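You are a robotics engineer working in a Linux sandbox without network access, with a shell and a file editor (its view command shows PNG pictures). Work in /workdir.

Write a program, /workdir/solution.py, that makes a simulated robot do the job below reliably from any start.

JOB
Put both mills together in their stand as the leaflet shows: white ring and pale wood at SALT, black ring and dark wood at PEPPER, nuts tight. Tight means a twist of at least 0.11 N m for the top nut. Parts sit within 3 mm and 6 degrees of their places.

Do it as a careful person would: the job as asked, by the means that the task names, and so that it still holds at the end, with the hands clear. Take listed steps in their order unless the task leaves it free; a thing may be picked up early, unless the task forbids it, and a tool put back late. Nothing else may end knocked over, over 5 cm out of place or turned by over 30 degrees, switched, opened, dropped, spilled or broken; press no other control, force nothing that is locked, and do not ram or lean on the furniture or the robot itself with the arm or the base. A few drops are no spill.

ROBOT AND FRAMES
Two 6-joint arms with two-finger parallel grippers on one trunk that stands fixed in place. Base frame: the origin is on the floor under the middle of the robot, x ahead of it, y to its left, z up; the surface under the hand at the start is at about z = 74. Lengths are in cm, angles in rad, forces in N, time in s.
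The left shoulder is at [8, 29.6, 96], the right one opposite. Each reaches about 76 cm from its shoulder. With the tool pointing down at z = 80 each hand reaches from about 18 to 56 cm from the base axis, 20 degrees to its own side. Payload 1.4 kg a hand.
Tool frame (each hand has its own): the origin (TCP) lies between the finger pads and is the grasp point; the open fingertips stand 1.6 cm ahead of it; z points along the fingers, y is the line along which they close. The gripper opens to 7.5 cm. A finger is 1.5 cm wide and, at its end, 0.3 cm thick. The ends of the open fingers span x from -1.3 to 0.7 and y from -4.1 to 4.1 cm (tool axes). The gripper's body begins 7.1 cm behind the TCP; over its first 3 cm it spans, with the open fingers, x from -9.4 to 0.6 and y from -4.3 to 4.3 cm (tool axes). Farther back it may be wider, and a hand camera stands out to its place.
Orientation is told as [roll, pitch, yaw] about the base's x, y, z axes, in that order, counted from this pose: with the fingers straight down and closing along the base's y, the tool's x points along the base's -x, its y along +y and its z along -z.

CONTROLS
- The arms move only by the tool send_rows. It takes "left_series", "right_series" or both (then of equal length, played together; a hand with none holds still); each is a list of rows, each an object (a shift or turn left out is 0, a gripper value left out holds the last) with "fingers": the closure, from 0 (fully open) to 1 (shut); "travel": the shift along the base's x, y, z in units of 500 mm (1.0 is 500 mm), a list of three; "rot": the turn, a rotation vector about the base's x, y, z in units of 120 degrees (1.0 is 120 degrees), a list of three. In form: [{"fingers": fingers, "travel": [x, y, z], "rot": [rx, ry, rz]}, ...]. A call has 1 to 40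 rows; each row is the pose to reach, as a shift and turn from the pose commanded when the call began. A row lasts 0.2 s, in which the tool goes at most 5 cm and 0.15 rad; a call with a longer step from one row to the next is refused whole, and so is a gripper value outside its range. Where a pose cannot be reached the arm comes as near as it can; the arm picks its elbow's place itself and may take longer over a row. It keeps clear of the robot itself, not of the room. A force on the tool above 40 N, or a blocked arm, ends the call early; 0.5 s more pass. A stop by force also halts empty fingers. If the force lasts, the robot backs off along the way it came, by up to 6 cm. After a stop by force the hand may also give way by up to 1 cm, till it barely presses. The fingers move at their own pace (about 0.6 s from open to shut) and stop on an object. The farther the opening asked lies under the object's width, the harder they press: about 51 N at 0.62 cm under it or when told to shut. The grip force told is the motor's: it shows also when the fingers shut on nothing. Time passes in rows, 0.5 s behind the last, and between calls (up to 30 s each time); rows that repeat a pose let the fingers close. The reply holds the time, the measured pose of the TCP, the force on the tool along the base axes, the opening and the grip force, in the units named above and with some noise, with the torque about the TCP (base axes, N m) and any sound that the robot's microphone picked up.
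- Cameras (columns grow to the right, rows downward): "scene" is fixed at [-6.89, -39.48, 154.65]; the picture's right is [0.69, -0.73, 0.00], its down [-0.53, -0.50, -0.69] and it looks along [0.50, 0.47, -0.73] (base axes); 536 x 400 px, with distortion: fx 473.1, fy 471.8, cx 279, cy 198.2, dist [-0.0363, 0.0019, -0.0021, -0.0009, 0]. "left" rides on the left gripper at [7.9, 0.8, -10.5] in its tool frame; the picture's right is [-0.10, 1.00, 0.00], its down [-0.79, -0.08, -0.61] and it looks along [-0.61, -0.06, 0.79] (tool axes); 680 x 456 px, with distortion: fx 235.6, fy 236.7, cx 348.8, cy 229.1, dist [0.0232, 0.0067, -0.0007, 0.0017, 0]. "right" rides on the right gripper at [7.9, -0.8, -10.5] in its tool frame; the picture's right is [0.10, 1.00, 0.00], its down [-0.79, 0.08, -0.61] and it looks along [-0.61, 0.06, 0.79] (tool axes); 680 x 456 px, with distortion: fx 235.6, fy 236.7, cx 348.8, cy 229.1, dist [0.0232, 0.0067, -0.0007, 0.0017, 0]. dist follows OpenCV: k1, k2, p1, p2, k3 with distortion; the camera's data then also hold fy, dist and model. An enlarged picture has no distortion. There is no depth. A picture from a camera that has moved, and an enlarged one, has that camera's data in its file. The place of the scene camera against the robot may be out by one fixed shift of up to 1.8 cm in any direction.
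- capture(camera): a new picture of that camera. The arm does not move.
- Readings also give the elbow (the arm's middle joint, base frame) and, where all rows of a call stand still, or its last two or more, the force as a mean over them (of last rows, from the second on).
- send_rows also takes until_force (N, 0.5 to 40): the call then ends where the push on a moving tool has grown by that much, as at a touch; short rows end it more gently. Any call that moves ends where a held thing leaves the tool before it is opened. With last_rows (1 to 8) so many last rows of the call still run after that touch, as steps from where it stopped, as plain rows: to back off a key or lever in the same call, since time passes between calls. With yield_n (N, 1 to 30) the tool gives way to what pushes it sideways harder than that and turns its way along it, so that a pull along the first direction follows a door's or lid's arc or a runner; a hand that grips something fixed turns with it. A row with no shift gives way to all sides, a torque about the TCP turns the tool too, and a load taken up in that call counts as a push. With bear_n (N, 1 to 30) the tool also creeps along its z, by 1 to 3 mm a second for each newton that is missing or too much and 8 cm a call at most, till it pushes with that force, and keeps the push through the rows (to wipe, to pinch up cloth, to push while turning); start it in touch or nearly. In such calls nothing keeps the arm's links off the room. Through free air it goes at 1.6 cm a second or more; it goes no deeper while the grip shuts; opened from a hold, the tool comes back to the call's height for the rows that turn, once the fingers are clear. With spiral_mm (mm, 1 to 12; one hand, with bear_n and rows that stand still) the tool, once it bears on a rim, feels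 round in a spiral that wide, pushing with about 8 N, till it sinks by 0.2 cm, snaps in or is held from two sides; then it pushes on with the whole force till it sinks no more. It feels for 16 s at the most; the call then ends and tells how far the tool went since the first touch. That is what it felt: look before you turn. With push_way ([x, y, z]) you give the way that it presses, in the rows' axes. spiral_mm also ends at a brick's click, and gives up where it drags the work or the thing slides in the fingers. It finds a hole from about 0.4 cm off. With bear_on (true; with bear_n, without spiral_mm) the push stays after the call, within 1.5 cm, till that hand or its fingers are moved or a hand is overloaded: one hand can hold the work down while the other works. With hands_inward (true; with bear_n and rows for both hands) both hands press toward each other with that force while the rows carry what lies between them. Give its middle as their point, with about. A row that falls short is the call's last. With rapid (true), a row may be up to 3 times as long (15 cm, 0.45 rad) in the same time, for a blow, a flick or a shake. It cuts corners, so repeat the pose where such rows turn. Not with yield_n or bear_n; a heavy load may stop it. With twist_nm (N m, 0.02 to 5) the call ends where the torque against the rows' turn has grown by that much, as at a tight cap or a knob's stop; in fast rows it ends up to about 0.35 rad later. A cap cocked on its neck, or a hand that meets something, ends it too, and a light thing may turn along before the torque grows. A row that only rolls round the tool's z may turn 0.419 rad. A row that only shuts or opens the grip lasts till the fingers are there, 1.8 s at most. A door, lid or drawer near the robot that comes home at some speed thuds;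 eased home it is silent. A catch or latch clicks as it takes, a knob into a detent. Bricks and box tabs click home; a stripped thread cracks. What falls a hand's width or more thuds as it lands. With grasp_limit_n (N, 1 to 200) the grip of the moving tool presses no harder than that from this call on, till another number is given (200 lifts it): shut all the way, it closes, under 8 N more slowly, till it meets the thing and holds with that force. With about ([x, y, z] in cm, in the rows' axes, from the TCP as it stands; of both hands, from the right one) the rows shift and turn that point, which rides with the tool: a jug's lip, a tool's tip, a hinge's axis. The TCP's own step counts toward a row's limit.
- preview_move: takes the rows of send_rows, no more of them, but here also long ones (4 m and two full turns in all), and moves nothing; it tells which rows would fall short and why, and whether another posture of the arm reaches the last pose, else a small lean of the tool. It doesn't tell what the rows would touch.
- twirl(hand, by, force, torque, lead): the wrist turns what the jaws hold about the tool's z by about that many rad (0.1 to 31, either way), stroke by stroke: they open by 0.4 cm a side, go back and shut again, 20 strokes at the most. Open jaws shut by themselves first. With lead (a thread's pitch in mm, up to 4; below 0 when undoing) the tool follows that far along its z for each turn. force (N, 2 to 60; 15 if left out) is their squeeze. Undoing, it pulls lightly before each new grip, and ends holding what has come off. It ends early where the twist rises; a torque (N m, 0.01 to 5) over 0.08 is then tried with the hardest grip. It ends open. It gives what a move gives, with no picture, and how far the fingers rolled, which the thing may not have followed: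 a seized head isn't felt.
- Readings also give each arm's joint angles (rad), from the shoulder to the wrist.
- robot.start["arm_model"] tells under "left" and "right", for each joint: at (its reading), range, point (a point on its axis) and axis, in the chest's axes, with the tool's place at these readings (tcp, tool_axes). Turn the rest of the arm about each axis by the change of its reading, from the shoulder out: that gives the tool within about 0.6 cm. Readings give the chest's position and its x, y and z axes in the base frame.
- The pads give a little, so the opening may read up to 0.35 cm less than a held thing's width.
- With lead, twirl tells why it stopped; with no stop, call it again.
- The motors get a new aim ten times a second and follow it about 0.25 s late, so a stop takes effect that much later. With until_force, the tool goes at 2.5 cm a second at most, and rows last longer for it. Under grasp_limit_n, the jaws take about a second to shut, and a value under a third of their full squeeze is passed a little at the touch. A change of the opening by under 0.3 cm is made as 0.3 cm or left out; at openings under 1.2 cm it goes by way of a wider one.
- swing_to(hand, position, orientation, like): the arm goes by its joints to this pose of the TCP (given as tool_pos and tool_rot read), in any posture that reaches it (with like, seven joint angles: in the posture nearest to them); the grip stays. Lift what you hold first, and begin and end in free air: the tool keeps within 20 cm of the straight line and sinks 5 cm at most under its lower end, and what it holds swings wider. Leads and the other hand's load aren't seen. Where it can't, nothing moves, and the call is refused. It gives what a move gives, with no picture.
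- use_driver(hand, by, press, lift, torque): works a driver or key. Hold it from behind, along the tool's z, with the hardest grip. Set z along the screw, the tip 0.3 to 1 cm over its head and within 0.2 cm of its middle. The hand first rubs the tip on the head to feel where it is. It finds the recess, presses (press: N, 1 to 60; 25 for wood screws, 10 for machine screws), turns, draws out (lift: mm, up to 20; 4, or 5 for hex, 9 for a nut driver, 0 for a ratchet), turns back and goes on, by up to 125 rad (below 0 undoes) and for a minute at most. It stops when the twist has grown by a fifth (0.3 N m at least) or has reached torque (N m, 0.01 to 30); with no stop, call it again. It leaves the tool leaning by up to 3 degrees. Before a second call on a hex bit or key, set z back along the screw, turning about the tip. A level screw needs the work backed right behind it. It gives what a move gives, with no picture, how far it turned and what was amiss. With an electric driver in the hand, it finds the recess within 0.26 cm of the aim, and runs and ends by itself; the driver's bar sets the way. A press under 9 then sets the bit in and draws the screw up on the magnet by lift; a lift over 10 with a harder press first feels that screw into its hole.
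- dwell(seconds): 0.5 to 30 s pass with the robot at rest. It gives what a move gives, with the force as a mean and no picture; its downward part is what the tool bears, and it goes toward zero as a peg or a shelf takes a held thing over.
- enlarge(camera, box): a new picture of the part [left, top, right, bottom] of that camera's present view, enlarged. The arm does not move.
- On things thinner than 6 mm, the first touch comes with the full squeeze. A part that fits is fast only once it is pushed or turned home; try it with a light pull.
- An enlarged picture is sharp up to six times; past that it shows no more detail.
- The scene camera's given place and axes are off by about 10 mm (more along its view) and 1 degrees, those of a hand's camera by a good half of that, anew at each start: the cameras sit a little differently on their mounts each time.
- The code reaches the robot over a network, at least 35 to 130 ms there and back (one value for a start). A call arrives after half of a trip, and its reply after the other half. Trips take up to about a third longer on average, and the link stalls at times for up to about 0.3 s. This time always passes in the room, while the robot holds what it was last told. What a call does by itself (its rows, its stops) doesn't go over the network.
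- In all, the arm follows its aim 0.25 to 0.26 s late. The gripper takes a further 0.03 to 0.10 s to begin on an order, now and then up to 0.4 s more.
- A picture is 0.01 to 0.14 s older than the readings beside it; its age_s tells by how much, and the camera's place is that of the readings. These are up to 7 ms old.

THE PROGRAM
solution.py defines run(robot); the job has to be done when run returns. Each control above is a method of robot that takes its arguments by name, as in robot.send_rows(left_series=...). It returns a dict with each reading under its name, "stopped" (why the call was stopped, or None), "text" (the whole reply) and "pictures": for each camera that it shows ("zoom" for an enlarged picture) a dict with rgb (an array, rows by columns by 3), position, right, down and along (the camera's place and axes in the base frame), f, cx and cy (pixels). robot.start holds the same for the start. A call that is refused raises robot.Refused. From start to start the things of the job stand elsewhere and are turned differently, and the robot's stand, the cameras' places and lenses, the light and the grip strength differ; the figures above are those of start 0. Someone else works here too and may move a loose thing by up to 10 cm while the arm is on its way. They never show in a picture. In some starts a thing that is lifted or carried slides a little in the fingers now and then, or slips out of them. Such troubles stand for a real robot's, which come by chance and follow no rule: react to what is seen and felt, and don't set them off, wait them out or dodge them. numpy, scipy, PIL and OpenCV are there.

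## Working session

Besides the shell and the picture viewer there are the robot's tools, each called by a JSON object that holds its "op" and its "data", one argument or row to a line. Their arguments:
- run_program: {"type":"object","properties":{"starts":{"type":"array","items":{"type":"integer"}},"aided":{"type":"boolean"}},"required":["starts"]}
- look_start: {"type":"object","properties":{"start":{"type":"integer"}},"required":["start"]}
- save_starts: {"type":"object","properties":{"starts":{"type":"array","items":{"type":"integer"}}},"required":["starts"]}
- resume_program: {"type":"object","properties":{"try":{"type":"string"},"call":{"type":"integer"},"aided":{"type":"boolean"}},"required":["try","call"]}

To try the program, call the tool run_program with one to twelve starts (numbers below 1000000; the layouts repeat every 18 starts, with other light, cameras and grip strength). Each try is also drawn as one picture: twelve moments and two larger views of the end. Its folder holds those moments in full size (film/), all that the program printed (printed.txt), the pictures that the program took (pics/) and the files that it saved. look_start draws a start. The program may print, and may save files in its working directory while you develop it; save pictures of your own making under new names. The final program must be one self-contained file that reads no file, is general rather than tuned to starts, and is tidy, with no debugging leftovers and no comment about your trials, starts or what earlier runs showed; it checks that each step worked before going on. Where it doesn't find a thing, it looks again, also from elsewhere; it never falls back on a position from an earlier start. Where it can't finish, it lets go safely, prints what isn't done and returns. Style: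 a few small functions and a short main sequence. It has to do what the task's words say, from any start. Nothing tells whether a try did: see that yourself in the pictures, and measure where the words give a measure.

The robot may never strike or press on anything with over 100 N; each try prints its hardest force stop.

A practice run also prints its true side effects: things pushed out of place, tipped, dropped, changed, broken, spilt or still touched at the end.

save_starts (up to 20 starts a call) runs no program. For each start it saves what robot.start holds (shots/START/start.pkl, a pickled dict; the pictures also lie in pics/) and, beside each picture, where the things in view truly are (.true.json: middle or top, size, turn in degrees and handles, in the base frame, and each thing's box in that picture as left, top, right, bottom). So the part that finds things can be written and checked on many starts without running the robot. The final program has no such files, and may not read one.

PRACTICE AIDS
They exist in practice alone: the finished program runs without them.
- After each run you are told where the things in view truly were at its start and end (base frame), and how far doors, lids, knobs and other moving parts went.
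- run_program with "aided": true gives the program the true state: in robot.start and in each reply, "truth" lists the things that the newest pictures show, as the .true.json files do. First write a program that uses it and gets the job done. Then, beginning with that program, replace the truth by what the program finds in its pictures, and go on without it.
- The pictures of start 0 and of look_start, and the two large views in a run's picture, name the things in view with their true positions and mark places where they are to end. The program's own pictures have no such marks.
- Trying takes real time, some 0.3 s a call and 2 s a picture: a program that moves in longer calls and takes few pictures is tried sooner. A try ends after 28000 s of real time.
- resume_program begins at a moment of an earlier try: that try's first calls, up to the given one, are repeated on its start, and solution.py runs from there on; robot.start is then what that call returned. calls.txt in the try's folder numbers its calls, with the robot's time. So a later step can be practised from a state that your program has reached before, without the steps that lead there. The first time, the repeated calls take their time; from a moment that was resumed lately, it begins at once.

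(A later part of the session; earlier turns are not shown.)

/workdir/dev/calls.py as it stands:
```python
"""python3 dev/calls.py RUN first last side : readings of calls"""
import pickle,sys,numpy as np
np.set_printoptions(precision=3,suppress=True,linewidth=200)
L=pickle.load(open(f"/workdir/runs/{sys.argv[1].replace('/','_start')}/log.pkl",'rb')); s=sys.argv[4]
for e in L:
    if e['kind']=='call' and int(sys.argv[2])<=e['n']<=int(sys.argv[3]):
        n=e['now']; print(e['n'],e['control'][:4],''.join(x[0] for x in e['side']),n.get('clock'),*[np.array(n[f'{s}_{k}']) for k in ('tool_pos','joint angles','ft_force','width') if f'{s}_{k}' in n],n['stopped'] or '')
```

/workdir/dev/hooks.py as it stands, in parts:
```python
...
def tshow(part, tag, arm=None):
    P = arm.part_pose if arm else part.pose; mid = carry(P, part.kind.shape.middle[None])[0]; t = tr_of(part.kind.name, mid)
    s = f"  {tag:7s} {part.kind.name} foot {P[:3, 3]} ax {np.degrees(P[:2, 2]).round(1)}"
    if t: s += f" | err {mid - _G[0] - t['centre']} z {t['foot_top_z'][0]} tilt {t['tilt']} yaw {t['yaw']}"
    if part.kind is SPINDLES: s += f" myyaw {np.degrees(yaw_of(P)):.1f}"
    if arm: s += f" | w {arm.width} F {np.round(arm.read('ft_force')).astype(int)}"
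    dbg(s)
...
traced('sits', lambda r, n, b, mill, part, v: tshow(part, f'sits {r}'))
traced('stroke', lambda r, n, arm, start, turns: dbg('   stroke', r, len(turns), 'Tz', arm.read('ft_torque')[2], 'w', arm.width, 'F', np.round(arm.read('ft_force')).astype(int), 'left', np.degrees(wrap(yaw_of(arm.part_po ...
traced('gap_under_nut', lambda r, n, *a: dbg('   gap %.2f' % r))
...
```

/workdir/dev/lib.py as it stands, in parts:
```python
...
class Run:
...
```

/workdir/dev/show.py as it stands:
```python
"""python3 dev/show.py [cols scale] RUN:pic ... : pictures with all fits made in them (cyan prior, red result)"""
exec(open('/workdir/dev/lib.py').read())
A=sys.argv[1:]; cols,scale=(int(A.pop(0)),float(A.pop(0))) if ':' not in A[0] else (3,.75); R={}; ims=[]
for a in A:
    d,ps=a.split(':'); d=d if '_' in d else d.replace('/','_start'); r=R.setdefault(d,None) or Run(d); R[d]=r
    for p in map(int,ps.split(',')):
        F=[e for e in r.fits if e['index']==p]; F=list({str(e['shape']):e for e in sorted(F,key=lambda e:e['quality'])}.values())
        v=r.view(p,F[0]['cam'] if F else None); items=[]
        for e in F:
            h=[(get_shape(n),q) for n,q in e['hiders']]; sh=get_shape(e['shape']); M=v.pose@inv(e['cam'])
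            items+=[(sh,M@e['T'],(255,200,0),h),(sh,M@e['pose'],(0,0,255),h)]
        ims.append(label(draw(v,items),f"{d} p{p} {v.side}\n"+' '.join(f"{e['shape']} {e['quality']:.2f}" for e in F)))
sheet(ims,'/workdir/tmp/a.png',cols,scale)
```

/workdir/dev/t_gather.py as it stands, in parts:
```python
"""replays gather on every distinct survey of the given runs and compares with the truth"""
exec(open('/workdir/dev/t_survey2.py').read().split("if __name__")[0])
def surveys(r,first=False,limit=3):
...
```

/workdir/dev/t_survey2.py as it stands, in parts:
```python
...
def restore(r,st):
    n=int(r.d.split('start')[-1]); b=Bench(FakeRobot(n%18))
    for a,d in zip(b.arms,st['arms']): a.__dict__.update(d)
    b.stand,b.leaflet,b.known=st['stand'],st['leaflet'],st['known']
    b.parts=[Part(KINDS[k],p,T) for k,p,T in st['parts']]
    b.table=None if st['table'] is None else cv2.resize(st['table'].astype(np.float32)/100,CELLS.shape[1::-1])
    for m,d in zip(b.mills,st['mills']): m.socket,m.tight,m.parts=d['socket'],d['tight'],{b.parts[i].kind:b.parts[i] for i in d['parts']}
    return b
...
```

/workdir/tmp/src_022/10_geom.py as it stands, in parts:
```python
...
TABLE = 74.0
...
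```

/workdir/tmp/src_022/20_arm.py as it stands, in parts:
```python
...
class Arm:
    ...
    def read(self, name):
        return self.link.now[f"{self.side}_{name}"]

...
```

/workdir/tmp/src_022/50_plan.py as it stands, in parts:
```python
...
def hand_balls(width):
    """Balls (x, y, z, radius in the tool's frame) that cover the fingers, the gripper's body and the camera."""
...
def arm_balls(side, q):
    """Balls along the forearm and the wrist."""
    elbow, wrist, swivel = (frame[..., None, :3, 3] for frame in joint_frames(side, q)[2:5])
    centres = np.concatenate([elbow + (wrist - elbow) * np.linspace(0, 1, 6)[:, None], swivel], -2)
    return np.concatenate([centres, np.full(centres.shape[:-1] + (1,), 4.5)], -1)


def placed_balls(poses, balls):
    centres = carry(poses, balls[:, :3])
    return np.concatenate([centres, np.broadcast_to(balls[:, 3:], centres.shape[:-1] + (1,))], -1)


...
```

```bash
cd /workdir && grep -n -A60 "DROP nut" runs/022_start59/log.txt | cut -c1-230 | grep -v "    m \[" | head -90
```

```text
208:[ 462 p164  675.5] TEXT DROP nut from [60.31 22.75 82.67]
209-[ 465 p164  684.1] TROUBLE dropped on purpose @ ['add_part', 'put_in', 'put_in', 'go', 'try_to_go', 'travel', 'follow', 'drive']
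211-[ 506 p188  734.8]    watch True left [50.03 13.67 92.18]
212-[ 509 p189  744.9]    watch True right [46.37 -7.49 92.56]
214-[ 510 p190  744.9]   sits False nut foot [51.43  4.48 87.76] ax [ 0.2 -0.3]
215-[ 510 p190  744.9]   stuck False nut foot [50.86  4.63 89.17] ax [-1.1  0.5]
217-[ 510 p190  744.9]   sits True head foot [51.48  4.5  85.  ] ax [0. 0.]
218-[ 510 p190  744.9] STOCK salt 5 -> 4
219-[ 512 p190  755.5]    watch True left [38.93 16.25 92.34]
220-[ 515 p191  766.6]    watch True right [39.99 -3.99 92.26]
222-[ 516 p192  766.6]   sits True head foot [40.15  6.97 85.  ] ax [0. 0.]
223-[ 516 p192  766.6] STOCK pepper 4 -> 4
224-[ 516 p192  766.6] SURVEY [('nu', 47.2, -36.1), ('sp', 51.5, 4.5), ('riP', 51.5, 4.5), ('baP', 51.5, 4.5), ('heP', 51.5, 4.5), ('sp', 40.1, 7.0), ('riD', 40.1, 7.0), ('baD', 40.1, 7.0), ('heD', 40.1, 7.0), ('nu', 66.5, 22.6)] 
225-[ 516 p192  766.6] PICK nut left [66.53 22.57 73.88] angle 38.0 score 5.3 to None
226-[ 520 p193  780.6]     b [192] NUT round 2 q [0.72] d [ 0.12 -0.48  0.14] turn 180 all [0.39, 0.39, 0.72]
227-[ 521 p193  783.0]   replan
228-[ 521 p193  783.0] PICK nut right [ 47.17 -36.11  73.98] angle 44.0 score 5.1 to None
229-[ 525 p194  816.4]     b [193] NUT round 0 q [0.87] d [-0.02  0.04  0.  ] turn 0 all [0.87, 0.87]
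230-[ 527 p195  818.4]     b [194] NUT round 0 q [0.84] d [-0.07  0.01  0.  ] turn 0 all [0.84, 0.84]
231-[ 529 p196  819.7]     b [195] NUT round 0 q [0.84] d [0. 0. 0.] turn 0 all [0.84, 0.84]
232-[ 531 p197  821.1]     b [196] NUT round 0 q [0.84] d [-0.02 -0.    0.01] turn 0 all [0.84, 0.84]
233-[ 531 p197  821.1]   locate 0.84 nut foot [ 47.06 -36.06  74.  ] ax [-0.1  0.1]
234-[ 535 p198  826.3]     b [197] NUT round 0 q [0.91] d [ 0.    0.08 -0.  ] turn 0 all [0.91, 0.91]
235-[ 535 p198  826.3]   grip    nut foot [ 46.95 -35.98  76.4 ] ax [-0.1 -0. ] | w 2.1 F [ 1  0 -2]
236-[ 535 p198  826.3] PUT nut salt [51.48  4.5  76.  ]
237-[ 537 p198  836.4]    watch True left [38.02  8.86 97.5 ]
238-[ 538 p199  836.4]     b [198] NUT round 0 q [0.95] d [ 0.   -0.    0.01] turn 1 all [0.95, 0.95]
239-[ 538 p199  836.4]   grip    nut foot [51.31  4.31 91.96] ax [ 0.5 -0.1] | w 2.1 F [-4 -2 -1]
241-[ 542 p201  838.3]    gate [51.41  4.4  90.32] from socket [-0.07 -0.1 ]
242-[ 547 p201  843.3]   in      nut foot [51.4   4.42 89.97] ax [0.4 0.5] | w 2.1 F [-3 -2  1]
243-[ 549 p201  851.1]    stroke False 12 Tz 0.09 w 2.1 F [-6 -7 -2] left 0.0 []
245-[ 553 p202  854.7]   sits True nut foot [51.48  4.52 89.99] ax [-0.1 -0.3]
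246-[ 553 p202  854.7]   put_in True
247-[ 553 p202  854.7] SCREW salt
249-[ 557 p203  869.5]    gap 0.52
251-[ 559 p204  871.6]    gap 0.50
252-[ 564 p204  880.5]    stroke False 18 Tz 0.06 w 2.04 F [-7  1  0] left -0.0 []
254-[ 568 p205  888.4]    gap 0.45
255-[ 571 p205  895.4]    stroke False 18 Tz 0.09 w 2.09 F [-9  4  1] left -0.0 []
257-[ 575 p206  902.5]    gap 0.41
258-[ 578 p206  909.5]    stroke False 18 Tz 0.02 w 2.04 F [-1  0  0] left -0.0 []
260-[ 582 p207  916.9]    gap 0.37
261-[ 586 p207  924.8]    stroke False 18 Tz 0.06 w 2.09 F [-8  2  0] left -0.0 []
263-[ 590 p208  931.9]    gap 0.33
264-[ 593 p208  938.7]    stroke False 18 Tz 0.09 w 2.02 F [-8  2  0] left -0.0 []
266-[ 597 p209  945.7]    gap 0.30
267-[ 599 p209  952.0]    stroke False 18 Tz 0.03 w 2.08 F [-8  2  0] left -0.0 []
```

```bash
cd /workdir && sed -n '268,$p' runs/022_start59/log.txt | cut -c1-210 | grep -v "    m \[\|stroke\|gap \|watch\|sits\|STOCK" | head -90; tail -12 runs/022_start59/printed.txt | cut -c1-200
```

```text
[ 682 p220 1115.2] STOPPED send_rows stopped in row 13 (left hand): the torque grew by the amount asked; the commanded pose is now the measured one
[ 689 p221 1124.2] STOPPED send_rows stopped in row 3 (left hand): the torque grew by the amount asked; the commanded pose is now the measured one
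[ 692 p221 1127.8] PICK nut left [66.65 22.08 75.82] angle 128.0 score 4.0 to [36.35 54.65 75.08]
[ 695 p222 1155.3]     b [221] NUT round 0 q [0.88] d [-0.07 -0.29  0.02] turn 0 all [0.88, 0.88]
[ 697 p223 1157.3]     b [222] NUT round 0 q [0.78] d [-0.01  0.28  0.09] turn 0 all [0.78, 0.78, 0.79]
[ 699 p224 1160.1]     b [223] NUT round 0 q [0.81] d [-0.11 -0.01  0.02] turn 0 all [0.81, 0.81]
[ 701 p225 1161.5]     b [224] NUT round 0 q [0.68] d [ 0.13 -0.06 -0.05] turn 0 all [0.68, 0.66, 0.66]
[ 701 p225 1161.5]   locate 0.68 nut foot [66.59 22.   75.88] ax [-0.3  0. ]
[ 705 p226 1169.9]     b [225] NUT round 0 q [0.93] d [0.1  0.03 0.03] turn 1 all [0.93, 0.94]
[ 705 p226 1169.9]   grip    nut foot [66.61 21.99 78.39] ax [-1.3  0.7] | err [ 0.45 -0.13  0.19] z 76.4 tilt 180 yaw 2.0 | w 2.11 F [ 1  0 -1]
[ 710 p226 1183.6]    lower 3 above 0.27 off [0.18 0.13]
[ 713 p226 1187.2]   set down
[ 713 p226 1187.2] PICK nut left [36.35 54.65 75.08] angle 52.0 score 4.6 to [42. 42. 74.]
[ 717 p227 1211.6]     b [226] NUT round 0 q [0.62] d [0.02 0.19 0.05] turn 0 all [0.62, 0.62, 0.63]
[ 719 p228 1214.9]     b [227] NUT round 0 q [0.71] d [-0.01  0.05  0.03] turn 0 all [0.71, 0.71, 0.7]
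[ 721 p229 1219.1]     b [228] NUT round 0 q [0.64] d [ 0.05 -0.01  0.02] turn 0 all [0.64, 0.65, 0.65]
[ 721 p229 1219.1]   locate 0.64 nut foot [36.41 54.89 75.17] ax [ 40.6 -40.5] | err [0.1  0.43 0.18] z 73.7 tilt 90 yaw -135.0
[ 731 p230 1233.6]     b [229] NUT round 1 q [0.86] d [ 0.04  0.14 -0.58] turn 3 all [0.79, 0.86]
[ 731 p230 1233.6]   grip    nut foot [36.18 54.93 76.7 ] ax [ 40.2 -40.8] | err [ 0.06  0.47 -0.33] z 75.6 tilt 90 yaw -136.0 | w 2.11 F [1 0 0]
[ 731 p230 1233.6] TROUBLE there is no place for the nut @ ['add_part', 'set_down']
[ 736 p230 1251.4]    lower 2 above -0.16 off [0.   0.28]
[ 739 p230 1255.0]   set down
[ 790 p258 1337.0] SURVEY [('sp', 51.5, 4.5), ('riP', 51.5, 4.5), ('baP', 51.5, 4.5), ('heP', 51.5, 4.5), ('nu', 51.5, 4.5), ('sp', 40.1, 7.0), ('riD', 40.1, 7.0), ('baD', 40.1, 7.0), ('heD', 40.1, 7.0), ('nu',
[ 790 p258 1337.0] PICK nut left [36.88 54.38 73.93] angle 25.0 score 5.6 to None
[ 794 p259 1347.3]     b [258] NUT round 2 q [0.7] d [0.5  0.25 0.11] turn 83 all [0.31, 0.34, 0.7]
[ 795 p259 1349.7]   replan
[ 795 p259 1349.7] PICK nut left [36.82 55.34 74.84] angle 45.0 score 4.3 to [42. 42. 74.]
[ 798 p260 1365.6]     b [259] NUT round 2 q [0.84] d [-0.35 -0.31  0.19] turn 169 all [0.49, 0.44, 0.84]
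[ 799 p260 1368.0]   replan
[ 799 p260 1368.0] PICK nut left [37.67 53.69 75.1 ] angle 52.0 score 4.4 to [42. 42. 74.]
[ 802 p261 1387.8]     b [260] NUT round 0 q [0.68] d [ 0.05  0.02 -0.02] turn 1 all [0.68, 0.68, 0.68]
[ 804 p262 1391.4]     b [261] NUT round 0 q [0.6] d [ 0.02  0.02 -0.  ] turn 0 all [0.6, 0.6, 0.62]
[ 806 p263 1394.8]     b [262] NUT round 0 q [0.65] d [ 0.02  0.04 -0.01] turn 0 all [0.65, 0.65, 0.64]
[ 808 p264 1399.2]     b [263] NUT round 0 q [0.58] d [-0.03  0.02 -0.02] turn 1 all [0.58, 0.59, 0.54]
[ 808 p264 1399.2]   locate 0.58 nut foot [37.73 53.8  75.06] ax [-41.3  39.7] | err [0.24 0.3  0.08] z 73.7 tilt 90 yaw 46.0
[ 808 p264 1399.2] TROUBLE the nut is not where it was @ ['add_part', 'pick_up']
[ 859 p292 1486.9] SURVEY [('sp', 51.5, 4.5), ('riP', 51.5, 4.5), ('baP', 51.5, 4.5), ('heP', 51.5, 4.5), ('nu', 51.5, 4.5), ('sp', 40.1, 7.0), ('riD', 40.1, 7.0), ('baD', 40.1, 7.0), ('heD', 40.1, 7.0), ('nu',
[ 859 p292 1486.9] PICK nut left [37.17 54.05 73.98] angle 25.0 score 5.6 to None
[ 863 p293 1497.3]     b [292] NUT round 2 q [0.69] d [0.14 0.45 0.3 ] turn 89 all [0.4, 0.41, 0.69]
[ 864 p293 1499.8]   replan
[ 864 p293 1499.8] PICK nut left [37.95 53.88 75.16] angle 52.0 score 4.3 to [42. 42. 74.]
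[ 867 p294 1518.5]     b [293] NUT round 0 q [0.65] d [-0.25 -0.16 -0.02] turn 1 all [0.65, 0.65, 0.65]
[ 869 p295 1522.2]     b [294] NUT round 0 q [0.62] d [ 0.03  0.02 -0.03] turn 0 all [0.62, 0.62, 0.62]
[ 871 p296 1525.6]     b [295] NUT round 0 q [0.66] d [-0.    0.03  0.01] turn 0 all [0.66, 0.66, 0.67]
[ 873 p297 1530.0]     b [296] NUT round 1 q [0.68] d [ 0.07 -0.01 -0.25] turn 5 all [0.56, 0.68, 0.57]
[ 873 p297 1530.0]   locate 0.68 nut foot [37.8  53.76 74.94] ax [-40.8  40.1] | err [ 0.31  0.26 -0.11] z 73.7 tilt 90 yaw 46.0
[ 884 p297 1544.3]    settle failed; off mm [ -0.83  -4.78 -10.25] deg [ 0.97 -0.05 -0.16]
[ 887 p298 1549.9]     b [297] NUT round 0 q [0.07] d [0. 0. 0.] turn 0 all [0.07, 0.07, 0.07]
[ 887 p298 1549.9] TROUBLE the nut is not properly in the hand @ ['add_part', 'pick_up', 'check_grip']
[ 938 p326 1633.2] SURVEY [('sp', 51.5, 4.5), ('riP', 51.5, 4.5), ('baP', 51.5, 4.5), ('heP', 51.5, 4.5), ('nu', 51.5, 4.5), ('sp', 40.1, 7.0), ('riD', 40.1, 7.0), ('baD', 40.1, 7.0), ('heD', 40.1, 7.0), ('nu',
[ 938 p326 1633.2] PICK nut left [39.17 53.9  73.98] angle 25.0 score 5.6 to None
[ 942 p327 1644.0]     b [326] NUT round 2 q [0.8] d [0.03 0.19 0.33] turn 96 all [0.4, 0.39, 0.8]
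[ 943 p327 1646.3]   replan
[ 943 p327 1646.3] PICK nut left [39.64 53.31 75.31] angle 60.0 score 4.5 to [31.35 48.65 75.08]
[ 946 p328 1676.7]     b [327] NUT round 1 q [0.57] d [-0.26 -0.07  0.07] turn 9 all [0.42, 0.57, 0.56]
[ 946 p328 1676.7]   locate 0.57 nut foot [39.45 53.29 75.26] ax [-33.1  46.8] | err [0.09 0.3  0.28] z 73.7 tilt 90 yaw 35.0
[ 946 p328 1676.7] TROUBLE the nut is not where it was @ ['add_part', 'pick_up']
[ 996 p356 1758.7] SURVEY [('sp', 51.5, 4.5), ('riP', 51.5, 4.5), ('baP', 51.5, 4.5), ('heP', 51.5, 4.5), ('nu', 51.5, 4.5), ('sp', 40.1, 7.0), ('riD', 40.1, 7.0), ('baD', 40.1, 7.0), ('heD', 40.1, 7.0), ('nu',
[ 996 p356 1758.7] PICK nut left [39.09 53.78 73.97] angle 25.0 score 5.6 to None
[1000 p357 1769.4]     b [356] NUT round 2 q [0.75] d [0.09 0.29 0.35] turn 96 all [0.4, 0.4, 0.75]
[1001 p357 1771.8]   replan
[1001 p357 1771.8] PICK nut left [39.62 53.29 75.32] angle 60.0 score 4.4 to [31.35 48.65 75.08]
[1004 p358 1802.5]     b [357] NUT round 0 q [0.57] d [-0.15 -0.13  0.2 ] turn 7 all [0.57, 0.58, 0.59]
[1004 p358 1802.5]   locate 0.57 nut foot [39.54 53.22 75.57] ax [-32.5  46.1] | err [0.18 0.22 0.42] z 73.7 tilt 90 yaw 35.0
[1004 p358 1802.5] TROUBLE the nut is not where it was @ ['add_part', 'pick_up']
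[1055 p386 1886.5] SURVEY [('sp', 51.5, 4.5), ('riP', 51.5, 4.5), ('baP', 51.5, 4.5), ('heP', 51.5, 4.5), ('nu', 51.5, 4.5), ('sp', 40.1, 7.0), ('riD', 40.1, 7.0), ('baD', 40.1, 7.0), ('heD', 40.1, 7.0), ('nu',
[1055 p386 1886.5] PICK nut left [39.18 54.19 73.95] angle 25.0 score 5.6 to None
[1059 p387 1897.0]     b [386] NUT round 2 q [0.78] d [ 0.04 -0.05  0.38] turn 97 all [0.41, 0.41, 0.78]
[1060 p387 1899.5]   replan
[1060 p387 1899.5] PICK nut left [39.66 53.36 75.33] angle 60.0 score 4.5 to [31.35 48.65 75.08]
[1063 p388 1930.6]     b [387] NUT round 1 q [0.57] d [-0.26 -0.08  0.06] turn 10 all [0.46, 0.57, 0.6]
[1063 p388 1930.6]   locate 0.57 nut foot [39.49 53.33 75.28] ax [-33.2  46.7] | err [0.12 0.34 0.29] z 73.7 tilt 90 yaw 35.0
[1063 p388 1930.6] TROUBLE the nut is not where it was @ ['add_part', 'pick_up']
[1113 p416 2013.4] SURVEY [('sp', 51.5, 4.5), ('riP', 51.5, 4.5), ('baP', 51.5, 4.5), ('heP', 51.5, 4.5), ('nu', 51.5, 4.5), ('sp', 40.1, 7.0), ('riD', 40.1, 7.0), ('baD', 40.1, 7.0), ('heD', 40.1, 7.0), ('nu',
[1113 p416 2013.4] PICK nut left [39.19 54.09 73.98] angle 25.0 score 5.6 to None
[1117 p417 2024.2]     b [416] NUT round 2 q [0.79] d [ 0.01 -0.02  0.31] turn 97 all [0.34, 0.32, 0.79]
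[1118 p417 2026.8]   replan
[1118 p417 2026.8] PICK nut left [39.64 53.28 75.29] angle 60.0 score 4.5 to [31.35 48.65 75.08]
[1121 p418 2058.2]     b [417] NUT round 1 q [0.57] d [-0.08 -0.21  0.05] turn 9 all [0.43, 0.57, 0.59]
[1121 p418 2058.2]   locate 0.57 nut foot [39.64 53.11 75.23] ax [-33.   46.8] | err [0.28 0.12 0.24] z 73.7 tilt 90 yaw 35.0
[1121 p418 2058.2] TROUBLE the nut is not where it was @ ['add_part', 'pick_up']
[1122 p418 2064.5] END real 2938
Looking again: dropped on purpose.
Looking again: dropped on purpose.
Looking again: there is no place for the nut.
Looking again: the nut is not where it was.
Looking again: the nut is not properly in the hand.
Looking again: the nut is not where it was.
Looking again: the nut is not where it was.
Looking again: the nut is not where it was.
The salt mill is together and tight.
The pepper mill lacks: nut, tightening.
```

```bash
cd /workdir && python3 dev/show.py 3 0.7 022/59:226,228,229,258,259,260,263,296,327
```

```text
(no output)
```

View /workdir/tmp/a.png

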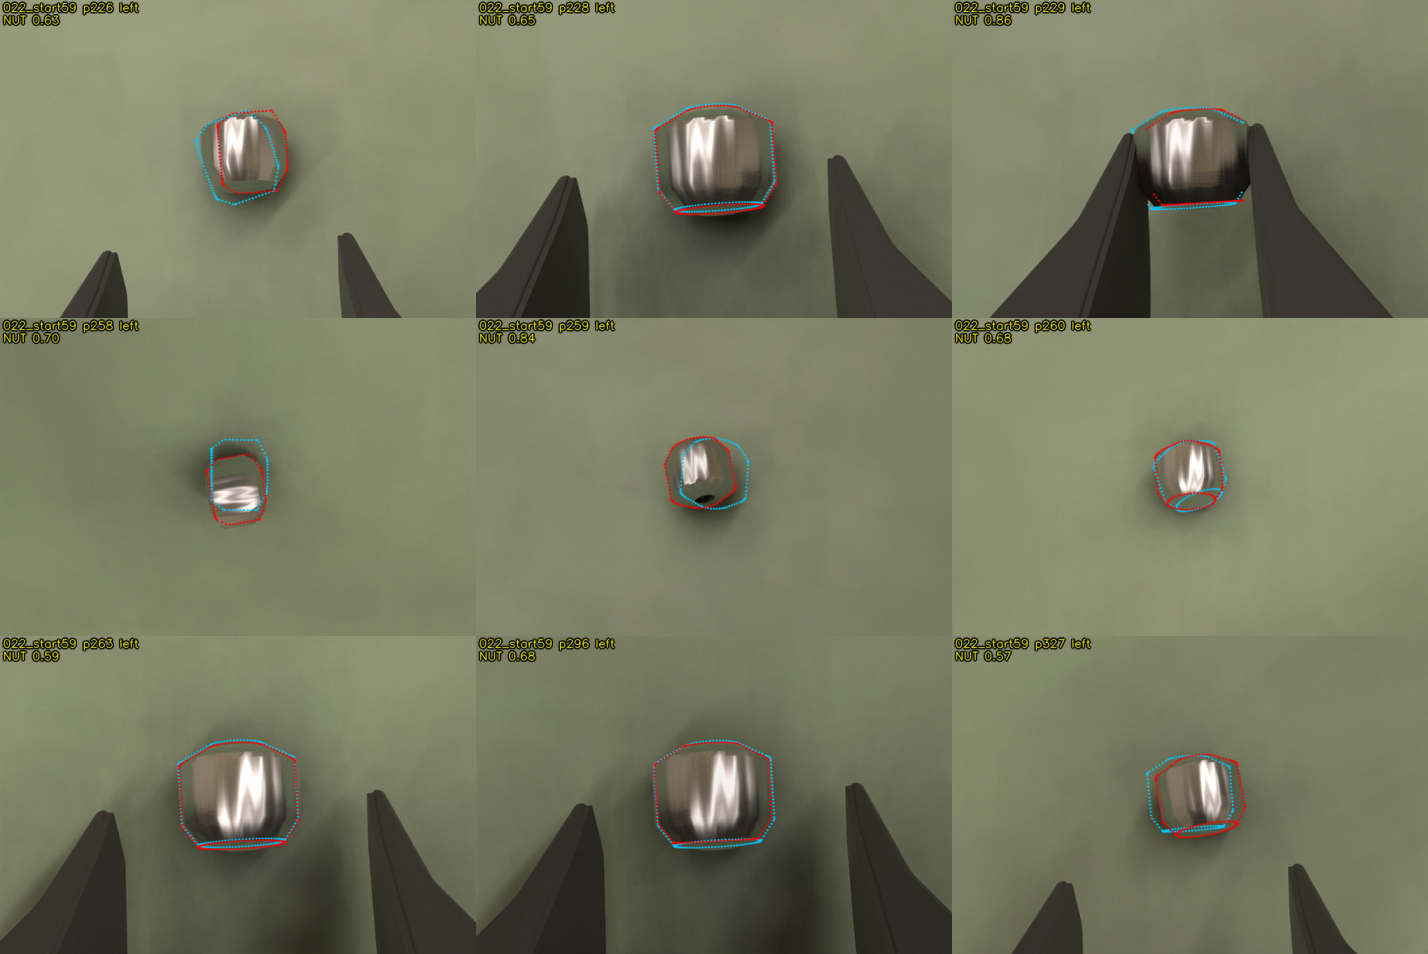

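```bash
cd /workdir && python3 dev/calls.py 022/59 871 886 left | cut -c1-170; python3 dev/calls.py 022/59 721 730 left | cut -c1-170; cat dev/t_survey2.py | head -40
```

```text
871 enla  None 
872 send l 1530.0 [35.96 55.47 76.41] [-1.044  0.922  0.     1.656  0.731  0.953  1.325] [0.9 1.5 0.2] 4.51 
873 enla  None 
874 send l 1536.3 [36.48 55.54 76.21] [-1.051  0.979  0.     1.597  0.77   0.89   1.281] [-2.7 -3.1  4.4] 4.52 
875 send l 1537.1 [36.53 55.55 76.29] [-1.049  0.991  0.     1.573  0.803  0.89   1.283] [-3.9 -2.4  8.3] 4.49 
876 send l 1537.9 [36.58 55.71 76.44] [-1.058  0.99   0.     1.587  0.778  0.86   1.276] [ 0.1  2.8 10.9] 4.51 
877 send l 1538.7 [36.61 55.66 76.27] [-1.054  0.984  0.     1.595  0.763  0.873  1.29 ] [-3.   3.1 14. ] 4.51 
878 send l 1539.5 [36.62 55.63 76.25] [-1.052  0.984  0.     1.595  0.763  0.874  1.288] [-4.5 -0.4 13.7] 4.51 
879 send l 1540.3 [36.61 55.63 76.22] [-1.052  0.984  0.     1.595  0.763  0.874  1.288] [-3.3  2.4 16. ] 4.51 
880 send l 1541.1 [36.6  55.64 76.17] [-1.052  0.986  0.     1.595  0.763  0.874  1.288] [-5.8 -1.6 16.4] 4.51 
881 send l 1541.9 [36.59 55.65 76.16] [-1.054  0.986  0.     1.595  0.763  0.874  1.286] [-4.1  2.7 18.8] 4.51 
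882 send l 1542.7 [36.6  55.62 76.12] [-1.052  0.986  0.     1.595  0.761  0.876  1.288] [-6.2  0.1 19.7] 4.51 
883 send l 1543.5 [36.59 55.65 76.19] [-1.052  0.995  0.     1.578  0.785  0.874  1.281] [-9.7 -3.8 20.4] 4.44 
884 send l 1544.3 [36.58 55.65 76.22] [-1.054  1.002  0.     1.564  0.803  0.874  1.278] [-9.7 -2.8 23.9] 4.44 
885 send l 1548.5 [37.01 56.06 76.27] [-1.052  1.012  0.     1.545  0.798  0.862  1.278] [-5.5  2.  22.3] 0.0 
886 send l 1549.9 [36.87 55.57 76.3 ] [-1.044  0.977  0.     1.595  0.752  0.881  1.274] [-0.4  6.4  4.5] 0.0 
721 enla  None 
722 send l 1224.4 [37.69 53.42 75.89] [-0.321  1.091  0.     1.346  1.021  2.157 -0.958] [ 0.3 -0.2  0.6] 4.51 
723 send l 1225.2 [37.63 53.41 75.81] [-0.321  1.094  0.     1.346  1.021  2.157 -0.958] [-0.2 -1.1  2.6] 4.51 
724 send l 1226.0 [37.63 53.42 75.83] [-0.321  1.094  0.     1.346  1.021  2.157 -0.958] [0.1 0.4 1.9] 4.51 
725 send l 1226.8 [37.63 53.42 75.81] [-0.321  1.094  0.     1.346  1.021  2.157 -0.958] [-1.  -1.3  2.5] 4.51 
726 send l 1227.7 [37.63 53.42 75.82] [-0.323  1.094  0.     1.346  1.021  2.157 -0.96 ] [ 2.1 -0.3  0.8] 4.51 
727 send l 1228.5 [37.63 53.42 75.81] [-0.323  1.094  0.     1.346  1.021  2.157 -0.96 ] [ 1.8 -1.2  2.5] 4.5 
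728 send l 1229.4 [37.62 53.43 75.81] [-0.321  1.1    0.     1.337  1.031  2.159 -0.96 ] [ 4.6 -1.1  1.8] 4.5 
729 send l 1232.2 [37.54 53.49 75.76] [-0.323  1.1    0.     1.34   1.028  2.164 -0.96 ] [1.4 0.  1.3] 2.11 
730 send l 1233.6 [37.28 53.4  77.83] [-0.323  1.051  0.     1.353  1.079  2.164 -0.96 ] [ 0.8  0.2 -0.3] 2.11 
"""replay of the first survey of full runs: python3 dev/t_survey2.py 017_start0 ..."""
exec(open('/workdir/dev/lib.py').read())
def restore(r,st):
    n=int(r.d.split('start')[-1]); b=Bench(FakeRobot(n%18))
    for a,d in zip(b.arms,st['arms']): a.__dict__.update(d)
    b.stand,b.leaflet,b.known=st['stand'],st['leaflet'],st['known']
    b.parts=[Part(KINDS[k],p,T) for k,p,T in st['parts']]
    b.table=None if st['table'] is None else cv2.resize(st['table'].astype(np.float32)/100,CELLS.shape[1::-1])
    for m,d in zip(b.mills,st['mills']): m.socket,m.tight,m.parts=d['socket'],d['tight'],{b.parts[i].kind:b.parts[i] for i in d['parts']}
    return b
def first_survey(r):
    ks=[k for k,e in enumerate(r.log) if e['kind']=='state']
    for a,z in zip(ks,ks[1:]):
        if r.log[a]['state']['stand'] is not None and r.log[z]['state']['known']:
            return restore(r,r.log[a]['state']),[r.view(e['index']) for e in r.log[a:z] if e['kind']=='view'],r.log[a]['state']['G']
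if __name__=='__main__':
  for d in sys.argv[1:]:
    t0=time.time(); r=Run(d); s=int(d.split('start')[-1])%18; got=first_survey(r)
    if not got: print(d,'none'); continue
    b,V,G=got; G=np.r_[b.stand[:2,3]-true_stand(s)[:2,3],0]
    b.table=bare_map(V,TABLE+.2); b.leaflet=leaflet_in(b.table)
    n=[0]; _id=identify
    def identify(*a): n[0]+=1; return _id(*a)
    for f in (False,True): gather(b,V,f)
    identify=_id; out=[]
    for p in b.parts:
        t=min([t for t in things(s) if p.kind.name in t['name']],key=lambda t:norm(p.middle-t['centre'])); e=p.middle-G-t['centre']
        out.append(f"{p.kind.name[0]}{'' if p.pale is None else 'P' if p.pale else 'D'} {norm(e[:2]):.1f}/{e[2]:.1f}")
    print(d,len(b.parts),'missing',[k.name for k in b.missing()],'tries',n[0],f'{time.time()-t0:.0f}s\n   ',' '.join(sorted(out)))
```

```bash
cd /workdir && cat > dev/t_low.py <<'EOF'
"""python3 dev/t_low.py RUN/START side first last : lowest ball of the hand at these calls"""
exec(open('/workdir/dev/t_survey2.py').read().split("if __name__")[0])
r=Run(sys.argv[1].replace('/','_start')); side=sys.argv[2]; a,z=int(sys.argv[3]),int(sys.argv[4])
S=[e for e in r.log if e['kind']=='state' and e['call']<=a][-1]; b=restore(r,S['state']); arm=b.arms[side=='right']
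for e in r.log:
    if e['kind']=='call' and a<=e['n']<=z and f'{side}_tool_pos' in e['now']:
        b.link.now.update(e['now']); P=arm.pose; B=hand_balls(arm.width); W=placed_balls(P,B); k=np.argsort(W[:,2]-W[:,3])[0]
        A=arm_balls(side,arm.joints)
        print(e['n'],P[:3,3],'z axis',P[:3,2],'y',P[:3,1],'low',round(W[k,2]-W[k,3]-TABLE,2),B[k],'arm low',(A[:,2]-A[:,3]-TABLE).min().round(1),'F',arm.read('ft_force'),'T',arm.read('ft_torque'))
EOF
python3 dev/t_low.py 022/59 left 872 885 | cut -c1-220;  python3 dev/t_low.py 022/59 left 722 729 | cut -c1-220; grep -n "^ *87[3-6]" runs/022_start59/calls.txt | cut -c1-300
```

```text
872 [35.94 55.31 76.73] z axis [ 0.44 -0.42 -0.8 ] y [-0.69 -0.72  0.  ] low 1.13 [-0.49 -2.41  1.45  0.15] arm low 8.7 F [0.9, 1.5, 0.2] T [0.01, 0.02, -0.03]
874 [36.47 55.4  76.54] z axis [ 0.47 -0.46 -0.76] y [-0.7  -0.71 -0.01] low 0.44 [-8.25  4.09 -4.6   0.15] arm low 7.5 F [-2.7, -3.1, 4.4] T [0.2, 0.36, 0.05]
875 [36.52 55.42 76.63] z axis [ 0.46 -0.47 -0.75] y [-0.7  -0.71  0.01] low 0.46 [-8.25 -4.08 -4.6   0.15] arm low 7.5 F [-3.9, -2.4, 8.3] T [0.64, 0.39, 0.35]
876 [36.57 55.58 76.77] z axis [ 0.49 -0.47 -0.73] y [-0.69 -0.72 -0.01] low 0.37 [-8.25  4.09 -4.6   0.15] arm low 7.3 F [0.1, 2.8, 10.9] T [0.62, 1.03, -0.14]
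877 [36.6  55.52 76.6 ] z axis [ 0.49 -0.46 -0.75] y [-0.69 -0.72 -0.01] low 0.35 [-8.25  4.09 -4.6   0.15] arm low 7.4 F [-3.0, 3.1, 14.0] T [0.94, 1.2, 0.02]
878 [36.61 55.49 76.58] z axis [ 0.48 -0.46 -0.75] y [-0.69 -0.72 -0.01] low 0.33 [-8.25  4.09 -4.6   0.15] arm low 7.4 F [-4.5, -0.4, 13.7] T [1.04, 0.94, 0.5]
879 [36.6  55.49 76.55] z axis [ 0.48 -0.46 -0.75] y [-0.69 -0.72 -0.01] low 0.3 [-8.25  4.09 -4.6   0.15] arm low 7.3 F [-3.3, 2.4, 16.0] T [1.0, 1.47, 0.06]
880 [36.59 55.5  76.5 ] z axis [ 0.48 -0.46 -0.75] y [-0.69 -0.72 -0.01] low 0.25 [-8.25  4.09 -4.6   0.15] arm low 7.3 F [-5.8, -1.6, 16.4] T [1.39, 1.21, 0.6]
881 [36.58 55.51 76.49] z axis [ 0.48 -0.46 -0.75] y [-0.69 -0.72 -0.01] low 0.24 [-8.25  4.09 -4.6   0.15] arm low 7.3 F [-4.1, 2.7, 18.8] T [1.3, 1.62, 0.4]
882 [36.59 55.48 76.45] z axis [ 0.48 -0.46 -0.75] y [-0.69 -0.72 -0.01] low 0.22 [-8.25  4.09 -4.6   0.15] arm low 7.2 F [-6.2, 0.1, 19.7] T [1.46, 1.52, 0.62]
883 [36.58 55.52 76.52] z axis [ 0.48 -0.47 -0.74] y [-0.7  -0.72  0.  ] low 0.29 [-8.25 -4.05 -4.6   0.15] arm low 7.3 F [-9.7, -3.8, 20.4] T [2.06, 1.1, 1.13]
884 [36.58 55.52 76.56] z axis [ 0.47 -0.47 -0.74] y [-0.7  -0.71  0.01] low 0.24 [-8.25 -4.05 -4.6   0.15] arm low 7.2 F [-9.7, -2.8, 23.9] T [2.26, 1.31, 1.18]
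885 [37.   55.93 76.6 ] z axis [ 0.49 -0.47 -0.74] y [-0.7  -0.72 -0.01] low 0.24 [-8.25  1.83 -4.6   0.15] arm low 7.2 F [-5.5, 2.0, 22.3] T [1.65, 1.77, 0.4]
722 [37.87 53.62 76.11] z axis [-0.42  0.43 -0.8 ] y [0.71 0.71 0.01] low 0.49 [-0.49 -2.41  1.45  0.15] arm low 7.9 F [0.3, -0.2, 0.6] T [-0.01, 0.03, 0.02]
723 [37.81 53.61 76.03] z axis [-0.42  0.43 -0.8 ] y [0.71 0.71 0.01] low 0.41 [-0.49 -2.41  1.45  0.15] arm low 7.8 F [-0.2, -1.1, 2.6] T [-0.02, 0.02, 0.06]
724 [37.81 53.62 76.05] z axis [-0.42  0.43 -0.8 ] y [0.71 0.71 0.01] low 0.43 [-0.49 -2.41  1.45  0.15] arm low 7.8 F [0.1, 0.4, 1.9] T [-0.05, -0.02, 0.01]
725 [37.81 53.62 76.03] z axis [-0.42  0.43 -0.8 ] y [0.71 0.71 0.01] low 0.41 [-0.49 -2.41  1.45  0.15] arm low 7.8 F [-1.0, -1.3, 2.5] T [-0.08, 0.02, 0.04]
726 [37.81 53.62 76.04] z axis [-0.42  0.43 -0.8 ] y [0.71 0.71 0.01] low 0.42 [-0.49 -2.41  1.45  0.15] arm low 7.8 F [2.1, -0.3, 0.8] T [-0.02, 0.01, 0.04]
727 [37.81 53.62 76.03] z axis [-0.42  0.43 -0.8 ] y [0.71 0.71 0.01] low 0.42 [-0.49 -2.4   1.45  0.15] arm low 7.8 F [1.8, -1.2, 2.5] T [-0.06, 0.05, 0.09]
728 [37.8  53.63 76.03] z axis [-0.43  0.43 -0.79] y [ 0.71  0.71 -0.  ] low 0.43 [-0.49  2.4   1.45  0.15] arm low 7.7 F [4.6, -1.1, 1.8] T [0.02, -0.08, 0.0]
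729 [37.72 53.69 75.98] z axis [-0.43  0.43 -0.79] y [0.71 0.71 0.  ] low 0.38 [-0.49 -1.21  1.45  0.15] arm low 7.6 F [1.4, 0.0, 1.3] T [-0.06, -0.01, 0.01]
873:873 1530.1 s enlarge
874:874 1536.3 s send_rows
875:875 1537.1 s send_rows
876:876 1537.9 s send_rows
```

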